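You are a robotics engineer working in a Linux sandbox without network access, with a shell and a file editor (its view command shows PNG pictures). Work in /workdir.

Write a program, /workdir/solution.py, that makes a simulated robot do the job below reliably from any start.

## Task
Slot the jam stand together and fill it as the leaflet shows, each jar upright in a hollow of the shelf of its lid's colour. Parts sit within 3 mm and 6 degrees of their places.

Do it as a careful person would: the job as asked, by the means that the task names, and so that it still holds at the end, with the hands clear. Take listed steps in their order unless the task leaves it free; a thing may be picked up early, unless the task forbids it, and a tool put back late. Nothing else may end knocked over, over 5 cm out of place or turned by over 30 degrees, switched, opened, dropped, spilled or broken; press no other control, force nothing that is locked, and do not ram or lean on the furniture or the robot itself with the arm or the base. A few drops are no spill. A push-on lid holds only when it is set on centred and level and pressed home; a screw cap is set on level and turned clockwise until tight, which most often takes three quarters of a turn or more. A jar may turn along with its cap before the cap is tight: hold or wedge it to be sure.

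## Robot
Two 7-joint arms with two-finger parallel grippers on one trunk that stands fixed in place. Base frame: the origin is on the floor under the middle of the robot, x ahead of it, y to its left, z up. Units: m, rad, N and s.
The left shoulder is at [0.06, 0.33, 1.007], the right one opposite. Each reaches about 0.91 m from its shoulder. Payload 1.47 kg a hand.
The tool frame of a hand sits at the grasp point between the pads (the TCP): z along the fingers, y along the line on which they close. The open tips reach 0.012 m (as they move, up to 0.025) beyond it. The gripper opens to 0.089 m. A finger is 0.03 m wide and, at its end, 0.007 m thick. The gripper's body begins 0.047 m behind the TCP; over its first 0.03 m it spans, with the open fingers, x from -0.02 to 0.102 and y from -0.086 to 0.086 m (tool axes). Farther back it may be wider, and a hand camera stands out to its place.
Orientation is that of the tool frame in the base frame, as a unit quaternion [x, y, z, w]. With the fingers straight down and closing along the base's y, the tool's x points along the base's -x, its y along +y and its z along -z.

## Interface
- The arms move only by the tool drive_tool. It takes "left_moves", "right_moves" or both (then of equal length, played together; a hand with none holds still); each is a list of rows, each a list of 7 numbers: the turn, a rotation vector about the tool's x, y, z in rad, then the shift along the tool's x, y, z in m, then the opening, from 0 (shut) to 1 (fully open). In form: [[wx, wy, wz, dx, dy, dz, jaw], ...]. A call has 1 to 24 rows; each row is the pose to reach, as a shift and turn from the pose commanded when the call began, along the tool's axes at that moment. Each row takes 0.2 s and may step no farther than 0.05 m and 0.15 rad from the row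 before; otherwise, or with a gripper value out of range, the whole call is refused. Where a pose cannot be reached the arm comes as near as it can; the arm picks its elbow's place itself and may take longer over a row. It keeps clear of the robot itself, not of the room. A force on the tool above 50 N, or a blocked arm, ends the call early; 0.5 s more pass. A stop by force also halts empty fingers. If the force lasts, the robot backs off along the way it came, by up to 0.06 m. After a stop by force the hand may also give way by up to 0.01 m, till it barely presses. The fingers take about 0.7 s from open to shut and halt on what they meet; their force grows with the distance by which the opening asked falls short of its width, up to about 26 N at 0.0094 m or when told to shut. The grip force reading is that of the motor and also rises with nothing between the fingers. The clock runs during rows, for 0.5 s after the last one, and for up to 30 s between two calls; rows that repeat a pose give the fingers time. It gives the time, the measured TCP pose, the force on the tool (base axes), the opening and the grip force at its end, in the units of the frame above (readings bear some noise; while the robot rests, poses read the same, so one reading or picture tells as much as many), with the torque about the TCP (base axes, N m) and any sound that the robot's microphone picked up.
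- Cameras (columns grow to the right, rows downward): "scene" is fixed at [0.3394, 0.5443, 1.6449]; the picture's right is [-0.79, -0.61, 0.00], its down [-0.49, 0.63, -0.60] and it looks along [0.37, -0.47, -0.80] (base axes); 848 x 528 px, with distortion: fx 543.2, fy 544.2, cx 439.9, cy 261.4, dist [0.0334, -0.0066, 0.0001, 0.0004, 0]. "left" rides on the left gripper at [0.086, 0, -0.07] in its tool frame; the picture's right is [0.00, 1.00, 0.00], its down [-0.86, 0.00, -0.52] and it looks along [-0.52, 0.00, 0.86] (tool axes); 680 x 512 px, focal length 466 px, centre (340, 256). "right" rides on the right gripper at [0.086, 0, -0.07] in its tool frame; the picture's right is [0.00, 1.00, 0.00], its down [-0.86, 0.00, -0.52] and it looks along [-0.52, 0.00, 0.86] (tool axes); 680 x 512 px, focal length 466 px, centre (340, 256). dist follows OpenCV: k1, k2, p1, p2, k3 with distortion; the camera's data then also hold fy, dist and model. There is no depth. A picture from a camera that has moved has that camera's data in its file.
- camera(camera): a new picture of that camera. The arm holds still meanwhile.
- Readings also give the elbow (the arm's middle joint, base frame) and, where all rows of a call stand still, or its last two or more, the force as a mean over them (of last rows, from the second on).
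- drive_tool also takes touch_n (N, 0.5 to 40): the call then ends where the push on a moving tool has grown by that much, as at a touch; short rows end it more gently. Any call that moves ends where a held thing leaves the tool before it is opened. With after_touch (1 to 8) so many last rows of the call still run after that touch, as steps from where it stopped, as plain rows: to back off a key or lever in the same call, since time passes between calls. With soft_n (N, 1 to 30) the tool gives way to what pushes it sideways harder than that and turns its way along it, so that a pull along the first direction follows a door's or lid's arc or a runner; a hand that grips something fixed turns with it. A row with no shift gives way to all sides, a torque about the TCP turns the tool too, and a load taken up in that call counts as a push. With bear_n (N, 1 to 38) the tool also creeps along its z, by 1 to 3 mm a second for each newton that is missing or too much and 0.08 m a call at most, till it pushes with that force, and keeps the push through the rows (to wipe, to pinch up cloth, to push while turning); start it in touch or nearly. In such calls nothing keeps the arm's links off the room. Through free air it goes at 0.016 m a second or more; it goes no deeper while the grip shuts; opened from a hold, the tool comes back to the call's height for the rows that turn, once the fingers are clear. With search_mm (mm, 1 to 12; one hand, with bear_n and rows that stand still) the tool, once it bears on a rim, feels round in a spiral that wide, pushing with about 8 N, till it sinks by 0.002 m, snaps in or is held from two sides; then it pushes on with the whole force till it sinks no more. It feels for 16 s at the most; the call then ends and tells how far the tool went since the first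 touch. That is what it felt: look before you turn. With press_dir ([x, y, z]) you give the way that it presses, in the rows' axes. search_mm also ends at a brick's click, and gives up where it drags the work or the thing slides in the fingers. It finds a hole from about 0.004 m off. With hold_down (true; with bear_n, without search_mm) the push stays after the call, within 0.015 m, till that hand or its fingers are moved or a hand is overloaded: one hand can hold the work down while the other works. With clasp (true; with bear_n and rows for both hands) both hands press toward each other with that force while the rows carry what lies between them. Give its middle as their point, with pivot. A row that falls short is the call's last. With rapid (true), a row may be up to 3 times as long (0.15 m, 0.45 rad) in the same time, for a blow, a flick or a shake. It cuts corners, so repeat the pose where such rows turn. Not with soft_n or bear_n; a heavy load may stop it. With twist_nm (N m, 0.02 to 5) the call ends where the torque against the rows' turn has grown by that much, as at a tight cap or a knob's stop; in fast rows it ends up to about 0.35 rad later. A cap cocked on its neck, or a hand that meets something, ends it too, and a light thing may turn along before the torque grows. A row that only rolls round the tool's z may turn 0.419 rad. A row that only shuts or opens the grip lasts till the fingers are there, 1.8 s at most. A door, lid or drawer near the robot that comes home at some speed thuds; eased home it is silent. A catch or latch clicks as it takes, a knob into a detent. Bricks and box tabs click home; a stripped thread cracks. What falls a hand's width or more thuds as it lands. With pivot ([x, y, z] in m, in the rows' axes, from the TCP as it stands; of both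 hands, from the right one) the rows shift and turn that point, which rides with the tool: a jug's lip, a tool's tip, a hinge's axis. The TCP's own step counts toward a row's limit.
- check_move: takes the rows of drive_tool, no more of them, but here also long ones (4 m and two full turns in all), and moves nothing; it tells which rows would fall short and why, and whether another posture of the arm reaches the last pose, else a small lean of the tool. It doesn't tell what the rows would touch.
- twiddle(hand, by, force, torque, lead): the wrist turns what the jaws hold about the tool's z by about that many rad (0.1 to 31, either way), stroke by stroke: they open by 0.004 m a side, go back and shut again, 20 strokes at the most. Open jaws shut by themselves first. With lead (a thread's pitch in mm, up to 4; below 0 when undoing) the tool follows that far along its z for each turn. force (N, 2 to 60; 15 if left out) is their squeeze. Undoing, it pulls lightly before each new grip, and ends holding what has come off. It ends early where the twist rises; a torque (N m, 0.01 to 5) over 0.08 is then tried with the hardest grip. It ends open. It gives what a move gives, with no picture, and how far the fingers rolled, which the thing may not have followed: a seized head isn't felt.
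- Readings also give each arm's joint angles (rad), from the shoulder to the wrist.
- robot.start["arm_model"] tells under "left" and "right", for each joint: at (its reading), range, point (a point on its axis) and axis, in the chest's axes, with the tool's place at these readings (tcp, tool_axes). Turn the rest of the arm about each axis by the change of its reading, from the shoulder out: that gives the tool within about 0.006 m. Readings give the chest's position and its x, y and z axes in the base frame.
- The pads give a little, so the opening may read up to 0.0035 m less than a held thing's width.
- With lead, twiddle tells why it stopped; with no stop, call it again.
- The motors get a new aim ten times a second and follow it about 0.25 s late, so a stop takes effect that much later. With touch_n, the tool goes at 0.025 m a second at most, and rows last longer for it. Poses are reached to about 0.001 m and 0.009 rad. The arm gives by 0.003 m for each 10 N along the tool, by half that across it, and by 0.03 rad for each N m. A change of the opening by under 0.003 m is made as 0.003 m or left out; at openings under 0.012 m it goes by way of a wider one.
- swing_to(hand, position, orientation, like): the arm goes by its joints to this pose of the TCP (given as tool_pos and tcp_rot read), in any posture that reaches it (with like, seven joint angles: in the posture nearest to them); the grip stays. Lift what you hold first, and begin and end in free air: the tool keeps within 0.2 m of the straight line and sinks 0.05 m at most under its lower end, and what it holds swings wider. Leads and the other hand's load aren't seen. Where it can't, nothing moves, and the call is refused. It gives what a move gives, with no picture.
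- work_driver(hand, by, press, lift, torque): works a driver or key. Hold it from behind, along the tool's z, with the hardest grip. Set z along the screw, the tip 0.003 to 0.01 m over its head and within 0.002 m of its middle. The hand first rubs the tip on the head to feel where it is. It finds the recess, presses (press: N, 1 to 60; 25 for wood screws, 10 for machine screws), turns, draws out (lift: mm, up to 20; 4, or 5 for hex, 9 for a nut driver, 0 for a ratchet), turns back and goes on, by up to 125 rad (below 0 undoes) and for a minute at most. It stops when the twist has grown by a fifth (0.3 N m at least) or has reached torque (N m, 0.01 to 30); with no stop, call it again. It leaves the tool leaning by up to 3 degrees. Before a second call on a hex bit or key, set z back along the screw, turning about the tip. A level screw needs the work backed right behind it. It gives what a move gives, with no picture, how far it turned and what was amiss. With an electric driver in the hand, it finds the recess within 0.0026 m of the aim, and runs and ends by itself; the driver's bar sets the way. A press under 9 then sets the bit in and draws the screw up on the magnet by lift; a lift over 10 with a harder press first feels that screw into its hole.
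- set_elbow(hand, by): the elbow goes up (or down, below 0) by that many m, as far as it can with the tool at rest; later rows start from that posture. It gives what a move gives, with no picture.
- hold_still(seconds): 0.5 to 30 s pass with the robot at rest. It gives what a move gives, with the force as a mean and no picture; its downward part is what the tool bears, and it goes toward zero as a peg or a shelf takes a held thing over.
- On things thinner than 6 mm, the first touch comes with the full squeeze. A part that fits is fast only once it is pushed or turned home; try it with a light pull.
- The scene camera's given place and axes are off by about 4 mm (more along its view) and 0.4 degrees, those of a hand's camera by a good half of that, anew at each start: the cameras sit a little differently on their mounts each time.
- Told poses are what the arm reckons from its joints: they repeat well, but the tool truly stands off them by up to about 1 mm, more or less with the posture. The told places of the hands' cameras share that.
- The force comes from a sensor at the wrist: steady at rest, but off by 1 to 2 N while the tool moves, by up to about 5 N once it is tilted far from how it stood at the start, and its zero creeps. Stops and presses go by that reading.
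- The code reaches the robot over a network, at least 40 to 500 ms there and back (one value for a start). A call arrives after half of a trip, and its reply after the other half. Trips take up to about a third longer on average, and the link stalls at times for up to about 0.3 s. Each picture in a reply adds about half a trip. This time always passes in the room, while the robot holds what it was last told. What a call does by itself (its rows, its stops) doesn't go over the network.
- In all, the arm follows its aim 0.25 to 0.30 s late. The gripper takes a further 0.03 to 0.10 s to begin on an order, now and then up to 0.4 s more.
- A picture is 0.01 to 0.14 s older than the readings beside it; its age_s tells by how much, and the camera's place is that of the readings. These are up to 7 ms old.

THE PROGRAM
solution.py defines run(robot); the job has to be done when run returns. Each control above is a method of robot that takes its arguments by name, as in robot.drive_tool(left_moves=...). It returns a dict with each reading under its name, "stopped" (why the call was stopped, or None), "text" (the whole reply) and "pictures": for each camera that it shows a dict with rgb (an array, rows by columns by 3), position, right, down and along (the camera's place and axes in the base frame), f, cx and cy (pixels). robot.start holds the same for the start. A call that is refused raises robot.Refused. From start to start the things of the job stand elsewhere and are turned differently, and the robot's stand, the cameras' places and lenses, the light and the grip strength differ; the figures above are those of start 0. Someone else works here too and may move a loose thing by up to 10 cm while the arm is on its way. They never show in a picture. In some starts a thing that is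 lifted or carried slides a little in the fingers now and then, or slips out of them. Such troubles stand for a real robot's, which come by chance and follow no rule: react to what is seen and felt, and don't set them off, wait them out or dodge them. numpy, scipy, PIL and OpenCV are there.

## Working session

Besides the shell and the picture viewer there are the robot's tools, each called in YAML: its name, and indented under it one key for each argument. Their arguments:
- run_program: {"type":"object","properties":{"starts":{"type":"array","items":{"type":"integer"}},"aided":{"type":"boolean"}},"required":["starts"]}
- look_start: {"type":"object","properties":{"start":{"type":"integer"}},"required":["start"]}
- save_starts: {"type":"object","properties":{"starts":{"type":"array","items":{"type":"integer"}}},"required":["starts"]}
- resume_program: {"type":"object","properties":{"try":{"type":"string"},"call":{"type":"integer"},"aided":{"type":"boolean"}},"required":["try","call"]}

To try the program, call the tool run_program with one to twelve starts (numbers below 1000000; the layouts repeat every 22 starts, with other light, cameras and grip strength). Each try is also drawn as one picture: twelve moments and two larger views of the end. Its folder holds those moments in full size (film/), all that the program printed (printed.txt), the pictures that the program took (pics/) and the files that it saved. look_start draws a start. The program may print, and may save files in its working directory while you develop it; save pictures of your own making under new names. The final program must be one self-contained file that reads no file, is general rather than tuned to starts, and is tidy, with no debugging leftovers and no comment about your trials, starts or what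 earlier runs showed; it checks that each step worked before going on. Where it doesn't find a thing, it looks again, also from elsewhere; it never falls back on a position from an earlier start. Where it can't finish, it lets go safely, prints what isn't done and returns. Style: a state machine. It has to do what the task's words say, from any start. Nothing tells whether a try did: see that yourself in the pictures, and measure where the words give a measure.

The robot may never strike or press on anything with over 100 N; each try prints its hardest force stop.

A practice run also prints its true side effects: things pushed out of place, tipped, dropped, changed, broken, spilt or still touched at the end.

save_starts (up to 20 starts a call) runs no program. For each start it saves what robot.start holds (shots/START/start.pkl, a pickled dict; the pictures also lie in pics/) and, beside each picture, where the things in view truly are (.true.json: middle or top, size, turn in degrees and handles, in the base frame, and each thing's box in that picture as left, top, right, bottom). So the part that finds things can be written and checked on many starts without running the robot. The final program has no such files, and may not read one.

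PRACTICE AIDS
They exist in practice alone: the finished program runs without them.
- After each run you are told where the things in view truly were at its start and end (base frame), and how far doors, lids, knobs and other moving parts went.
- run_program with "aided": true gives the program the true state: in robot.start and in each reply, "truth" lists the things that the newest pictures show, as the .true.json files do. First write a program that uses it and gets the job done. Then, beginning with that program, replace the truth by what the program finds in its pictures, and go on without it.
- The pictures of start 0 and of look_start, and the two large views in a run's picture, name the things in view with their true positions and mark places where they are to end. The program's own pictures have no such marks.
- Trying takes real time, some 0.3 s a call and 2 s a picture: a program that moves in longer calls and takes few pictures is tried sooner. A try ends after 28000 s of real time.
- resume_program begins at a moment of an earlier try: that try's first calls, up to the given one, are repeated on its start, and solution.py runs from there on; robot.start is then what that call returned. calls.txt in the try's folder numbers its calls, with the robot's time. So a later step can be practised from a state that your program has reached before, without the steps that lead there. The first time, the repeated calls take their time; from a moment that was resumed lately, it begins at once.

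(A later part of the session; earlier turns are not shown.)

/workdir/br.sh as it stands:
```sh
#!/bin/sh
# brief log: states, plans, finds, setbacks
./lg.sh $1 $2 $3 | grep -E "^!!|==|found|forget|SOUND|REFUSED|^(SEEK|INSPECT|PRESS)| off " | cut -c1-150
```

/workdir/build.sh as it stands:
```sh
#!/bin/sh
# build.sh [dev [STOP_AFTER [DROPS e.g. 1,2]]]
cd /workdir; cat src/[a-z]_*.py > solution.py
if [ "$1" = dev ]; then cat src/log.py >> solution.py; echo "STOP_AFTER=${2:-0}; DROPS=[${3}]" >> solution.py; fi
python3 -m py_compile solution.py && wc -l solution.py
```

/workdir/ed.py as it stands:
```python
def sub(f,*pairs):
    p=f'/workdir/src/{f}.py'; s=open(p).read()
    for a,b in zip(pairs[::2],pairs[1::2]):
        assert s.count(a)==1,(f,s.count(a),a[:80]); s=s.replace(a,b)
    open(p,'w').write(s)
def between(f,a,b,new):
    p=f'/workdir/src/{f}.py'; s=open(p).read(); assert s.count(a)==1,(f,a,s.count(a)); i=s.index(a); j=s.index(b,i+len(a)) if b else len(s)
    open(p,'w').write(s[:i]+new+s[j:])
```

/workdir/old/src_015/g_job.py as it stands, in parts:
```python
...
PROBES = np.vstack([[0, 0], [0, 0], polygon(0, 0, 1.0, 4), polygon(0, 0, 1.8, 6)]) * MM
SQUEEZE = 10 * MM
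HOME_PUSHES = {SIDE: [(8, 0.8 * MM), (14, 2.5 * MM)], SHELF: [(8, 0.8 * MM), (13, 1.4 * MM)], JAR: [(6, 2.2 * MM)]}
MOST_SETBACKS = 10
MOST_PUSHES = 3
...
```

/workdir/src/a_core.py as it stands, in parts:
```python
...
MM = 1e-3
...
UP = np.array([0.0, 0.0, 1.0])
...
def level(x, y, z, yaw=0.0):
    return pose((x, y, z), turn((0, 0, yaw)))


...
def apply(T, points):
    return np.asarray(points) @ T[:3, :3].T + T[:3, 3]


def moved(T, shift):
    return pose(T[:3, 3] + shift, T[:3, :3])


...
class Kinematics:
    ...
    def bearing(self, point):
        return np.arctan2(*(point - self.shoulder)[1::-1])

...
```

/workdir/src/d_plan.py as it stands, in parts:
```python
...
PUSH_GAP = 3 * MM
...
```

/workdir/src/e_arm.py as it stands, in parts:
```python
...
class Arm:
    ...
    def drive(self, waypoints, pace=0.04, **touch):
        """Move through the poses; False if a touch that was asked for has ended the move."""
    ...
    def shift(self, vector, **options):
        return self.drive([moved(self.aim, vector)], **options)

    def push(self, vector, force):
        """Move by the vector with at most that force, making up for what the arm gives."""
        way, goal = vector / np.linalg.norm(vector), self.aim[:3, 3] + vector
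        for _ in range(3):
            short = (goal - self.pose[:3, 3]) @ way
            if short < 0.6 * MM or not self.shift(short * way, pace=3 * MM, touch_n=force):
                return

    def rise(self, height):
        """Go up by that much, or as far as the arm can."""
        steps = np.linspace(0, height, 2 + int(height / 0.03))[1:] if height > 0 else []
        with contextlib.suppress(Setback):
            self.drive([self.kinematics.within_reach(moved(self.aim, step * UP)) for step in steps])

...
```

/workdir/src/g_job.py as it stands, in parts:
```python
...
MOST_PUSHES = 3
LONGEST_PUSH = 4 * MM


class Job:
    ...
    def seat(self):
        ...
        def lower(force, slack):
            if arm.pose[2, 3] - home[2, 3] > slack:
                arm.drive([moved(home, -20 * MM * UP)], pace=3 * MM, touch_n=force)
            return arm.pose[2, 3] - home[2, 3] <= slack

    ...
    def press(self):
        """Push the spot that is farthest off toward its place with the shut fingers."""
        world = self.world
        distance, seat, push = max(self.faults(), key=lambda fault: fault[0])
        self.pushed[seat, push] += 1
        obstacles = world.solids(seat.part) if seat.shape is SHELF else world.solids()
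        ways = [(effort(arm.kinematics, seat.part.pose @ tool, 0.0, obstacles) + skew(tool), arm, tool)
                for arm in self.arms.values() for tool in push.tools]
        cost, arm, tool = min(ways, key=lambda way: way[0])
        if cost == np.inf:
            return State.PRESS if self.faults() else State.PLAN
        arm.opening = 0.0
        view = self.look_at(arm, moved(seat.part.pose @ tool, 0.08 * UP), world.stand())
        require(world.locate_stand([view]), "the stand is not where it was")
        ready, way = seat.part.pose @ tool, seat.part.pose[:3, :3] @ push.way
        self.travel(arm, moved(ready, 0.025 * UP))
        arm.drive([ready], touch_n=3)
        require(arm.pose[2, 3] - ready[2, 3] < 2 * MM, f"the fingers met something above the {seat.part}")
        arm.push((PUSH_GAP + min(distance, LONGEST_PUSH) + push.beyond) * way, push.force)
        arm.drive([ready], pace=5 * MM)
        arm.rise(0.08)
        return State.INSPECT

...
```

```bash
cd /workdir && python3 - <<'EOF'
exec(open('/workdir/ed.py').read())
sub('e_arm','''SQUEEZE = 10 * MM
''','''SQUEEZE = 10 * MM
OUTWARD_GIVE = 0.38
''','''    def rise(self, height):''','''    def bear_down(self, home, force):
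        """Go down to a pose and on till the force is there; as the arm gives outward under it, the aim draws in."""
        way = apply(level(0, 0, 0, self.kinematics.bearing(home[:3, 3])), (-OUTWARD_GIVE, 0, -1))
        self.drive([home, moved(home, (10 + 1.2 * force) * MM * way)], pace=3 * MM, touch_n=force)

    def rise(self, height):''')
sub('g_job','''                arm.drive([moved(home, -20 * MM * UP)], pace=3 * MM, touch_n=force)
''','''                arm.bear_down(home, force)
''','''        arm.push((PUSH_GAP + min(distance, LONGEST_PUSH) + push.beyond) * way, push.force)
''','''        if push.way[2]:
            arm.shift(15 * MM * way, pace=3 * MM, touch_n=3)
            arm.bear_down(moved(arm.aim, distance * way), PRESS_FORCE)
        else:
            arm.push((PUSH_GAP + min(distance, LONGEST_NUDGE)) * way, NUDGE_FORCE)
''','LONGEST_PUSH = 4 * MM\n','LONGEST_NUDGE = 4 * MM\nNUDGE_FORCE = 10\nPRESS_FORCE = 20\n')
EOF
sed -i 's/arm.shift(15 \* MM \* way, pace=3 \* MM, touch_n=3)/arm.shift(-15 * MM * UP, pace=3 * MM, touch_n=3)/; s/arm.bear_down(moved(arm.aim, distance \* way), PRESS_FORCE)/arm.bear_down(moved(arm.aim, -distance * UP), PRESS_FORCE)/' src/g_job.py
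./br.sh 032_74 318 404 | cut -c1-170; ./br.sh 032_81 258 300 | cut -c1-170; ./br.sh 032_78 505 660 | grep -v "off si\|^SEEK\|forget" | cut -c1-170
```

```text
  #322 SOUND ['heard: thud']
!! CARRY: the part left the fingers
     forget purple jar [674.9 -137.4 983.2]
SEEK #324 t580
SEEK #330 t591
     found purple jar at[884.3 -163.0 768.7] z[49.1 -87.1 -0.2]
  == purple jar right cost 4.6 lean 90 at[-19.9 0.0 -21.0] w42 from[884.3 -163.0 768.7] to[551.2 -30.5 1159.0] PASS lean 10 at[-2.1 -0.0 -0.3]
!! APPROACH: the purple jar is not where it was
     forget purple jar [883.7 -163.4 768.6]
SEEK #350 t685
     found purple jar at[875.6 -167.7 767.7] z[45.2 -89.2 0.6]
  == purple jar right cost 5.0 lean 90 at[-19.9 0.0 -21.0] w42 from[875.6 -167.4 767.2] to[551.2 -31.2 1159.0] PASS lean 10 at[-2.1 -0.0 -0.3]
!! GRASP: the fingers met something above the purple jar
     forget purple jar [876.0 -167.7 767.3]
SEEK #364 t734
     found purple jar at[875.9 -168.3 768.5] z[47.2 -88.2 0.3]
  == purple jar right cost 5.4 lean 90 at[-19.9 0.0 -21.0] w42 from[875.9 -168.3 768.4] to[551.2 -31.0 1159.0] PASS lean 10 at[-2.1 -0.0 -0.3]
!! GRASP: the fingers met something above the purple jar
     forget purple jar [875.9 -167.6 768.2]
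SEEK #378 t781
     found purple jar at[876.6 -167.9 768.2] z[46.6 -88.5 0.0]
  == purple jar right cost 5.8 lean 90 at[-19.9 0.0 -21.0] w42 from[876.6 -167.9 768.1] to[551.2 -30.9 1159.0] PASS lean 10 at[-2.1 -0.0 -0.3]
!! GRASP: the fingers met something above the purple jar
     forget purple jar [876.6 -167.9 768.1]
SEEK #392 t827
     found purple jar at[876.7 -168.3 767.9] z[45.9 -88.8 -0.0]
!! Not done: still to be put in: purple jar, purple jar, orange jar, orange jar, orange jar, red jar, red jar, red jar
!! t 869.6 MB 462
  #261 SOUND ['heard: thud']
!! CARRY: the part left the fingers
     forget purple jar [568.6 -542.9 983.3]
SEEK #263 t476
     found purple jar at[549.3 -631.8 769.1] z[-17.3 98.5 0.6]
  == purple jar right cost 1.0 lean 10 at[-2.1 -0.0 -0.3] w38 from[418.2 -617.2 797.9] to[658.5 -473.1 908.3] 
  off ja[-0.6 0.3 -0.1]
     forget purple jar [549.4 -631.9 768.8]
SEEK #296 t563
  #509 SOUND ['heard: thud']
!! CARRY: the part left the fingers
     found red jar at[600.5 -188.1 769.0] z[30.7 -95.2 -0.3]
  == red jar right cost 2.9 lean 60 at[-15.5 -0.0 2.9] w38 from[600.6 -188.0 768.9] to[617.7 -91.9 852.2] 
!! GRASP: the fingers met something above the red jar
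     found red jar at[600.6 -188.0 768.8] z[30.6 -95.2 0.9]
  == red jar right cost 3.0 lean 60 at[15.5 -0.0 2.9] w38 from[600.6 -188.0 768.8] to[617.7 -92.0 852.1] 
!! GRASP: the fingers met something above the red jar
     found red jar at[600.6 -187.9 768.9] z[30.4 -95.3 0.9]
  == red jar right cost 3.3 lean 60 at[-15.5 -0.0 2.9] w38 from[600.6 -187.9 768.9] to[617.7 -91.9 852.2] 
!! GRASP: the fingers met something above the red jar
     found red jar at[600.5 -187.9 768.8] z[30.4 -95.3 0.9]
  == red jar right cost 3.3 lean 60 at[15.5 -0.0 2.9] w38 from[600.5 -187.8 768.7] to[617.6 -91.9 852.2] 
!! GRASP: the fingers met something above the red jar
     found red jar at[600.4 -187.9 768.8] z[30.2 -95.3 1.0]
  == red jar right cost 3.6 lean 60 at[-15.5 -0.0 2.9] w38 from[600.4 -187.9 768.8] to[617.5 -91.9 852.1] 
!! GRASP: the fingers met something above the red jar
     found red jar at[600.6 -187.7 768.8] z[30.7 -95.2 0.7]
  == red jar right cost 3.9 lean 60 at[15.5 -0.0 2.9] w38 from[600.6 -187.7 768.8] to[617.6 -91.8 852.2] 
!! GRASP: the fingers met something above the red jar
     found red jar at[600.5 -187.9 769.0] z[30.1 -95.3 0.9]
  == red jar right cost 4.0 lean 60 at[-15.5 -0.0 -11.1] w38 from[600.5 -187.8 768.9] to[588.0 -350.3 797.1] RELAY
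  off 
  == red jar left cost 0.8 lean 20 at[-4.1 -0.0 -0.8] w38 from[543.6 -229.6 797.3] to[617.6 -91.9 852.3] 
```

```bash
cd /workdir && ls && ./build.sh dev && wc -l solution.py src/*.py
```

```text
__pycache__
bench.py
br.sh
build.sh
ed.py
held.py
layouts.pkl
lg.sh
mont.py
moves.py
old
pics
pl.py
pr.sh
pv.py
res.sh
runs
score.py
seats.py
shots
shots.py
solution.py
src
start0
tl.py
tmp
util.py
vt.py
2108 solution.py
  2108 solution.py
   281 src/a_core.py
   152 src/b_parts.py
   260 src/c_vision.py
   241 src/d_plan.py
    34 src/dev.py
   162 src/e_arm.py
   357 src/f_world.py
   555 src/g_job.py
    99 src/log.py
    74 src/t1.py
     8 src/t2.py
    31 src/t3.py
    38 src/t4.py
  4400 total
```

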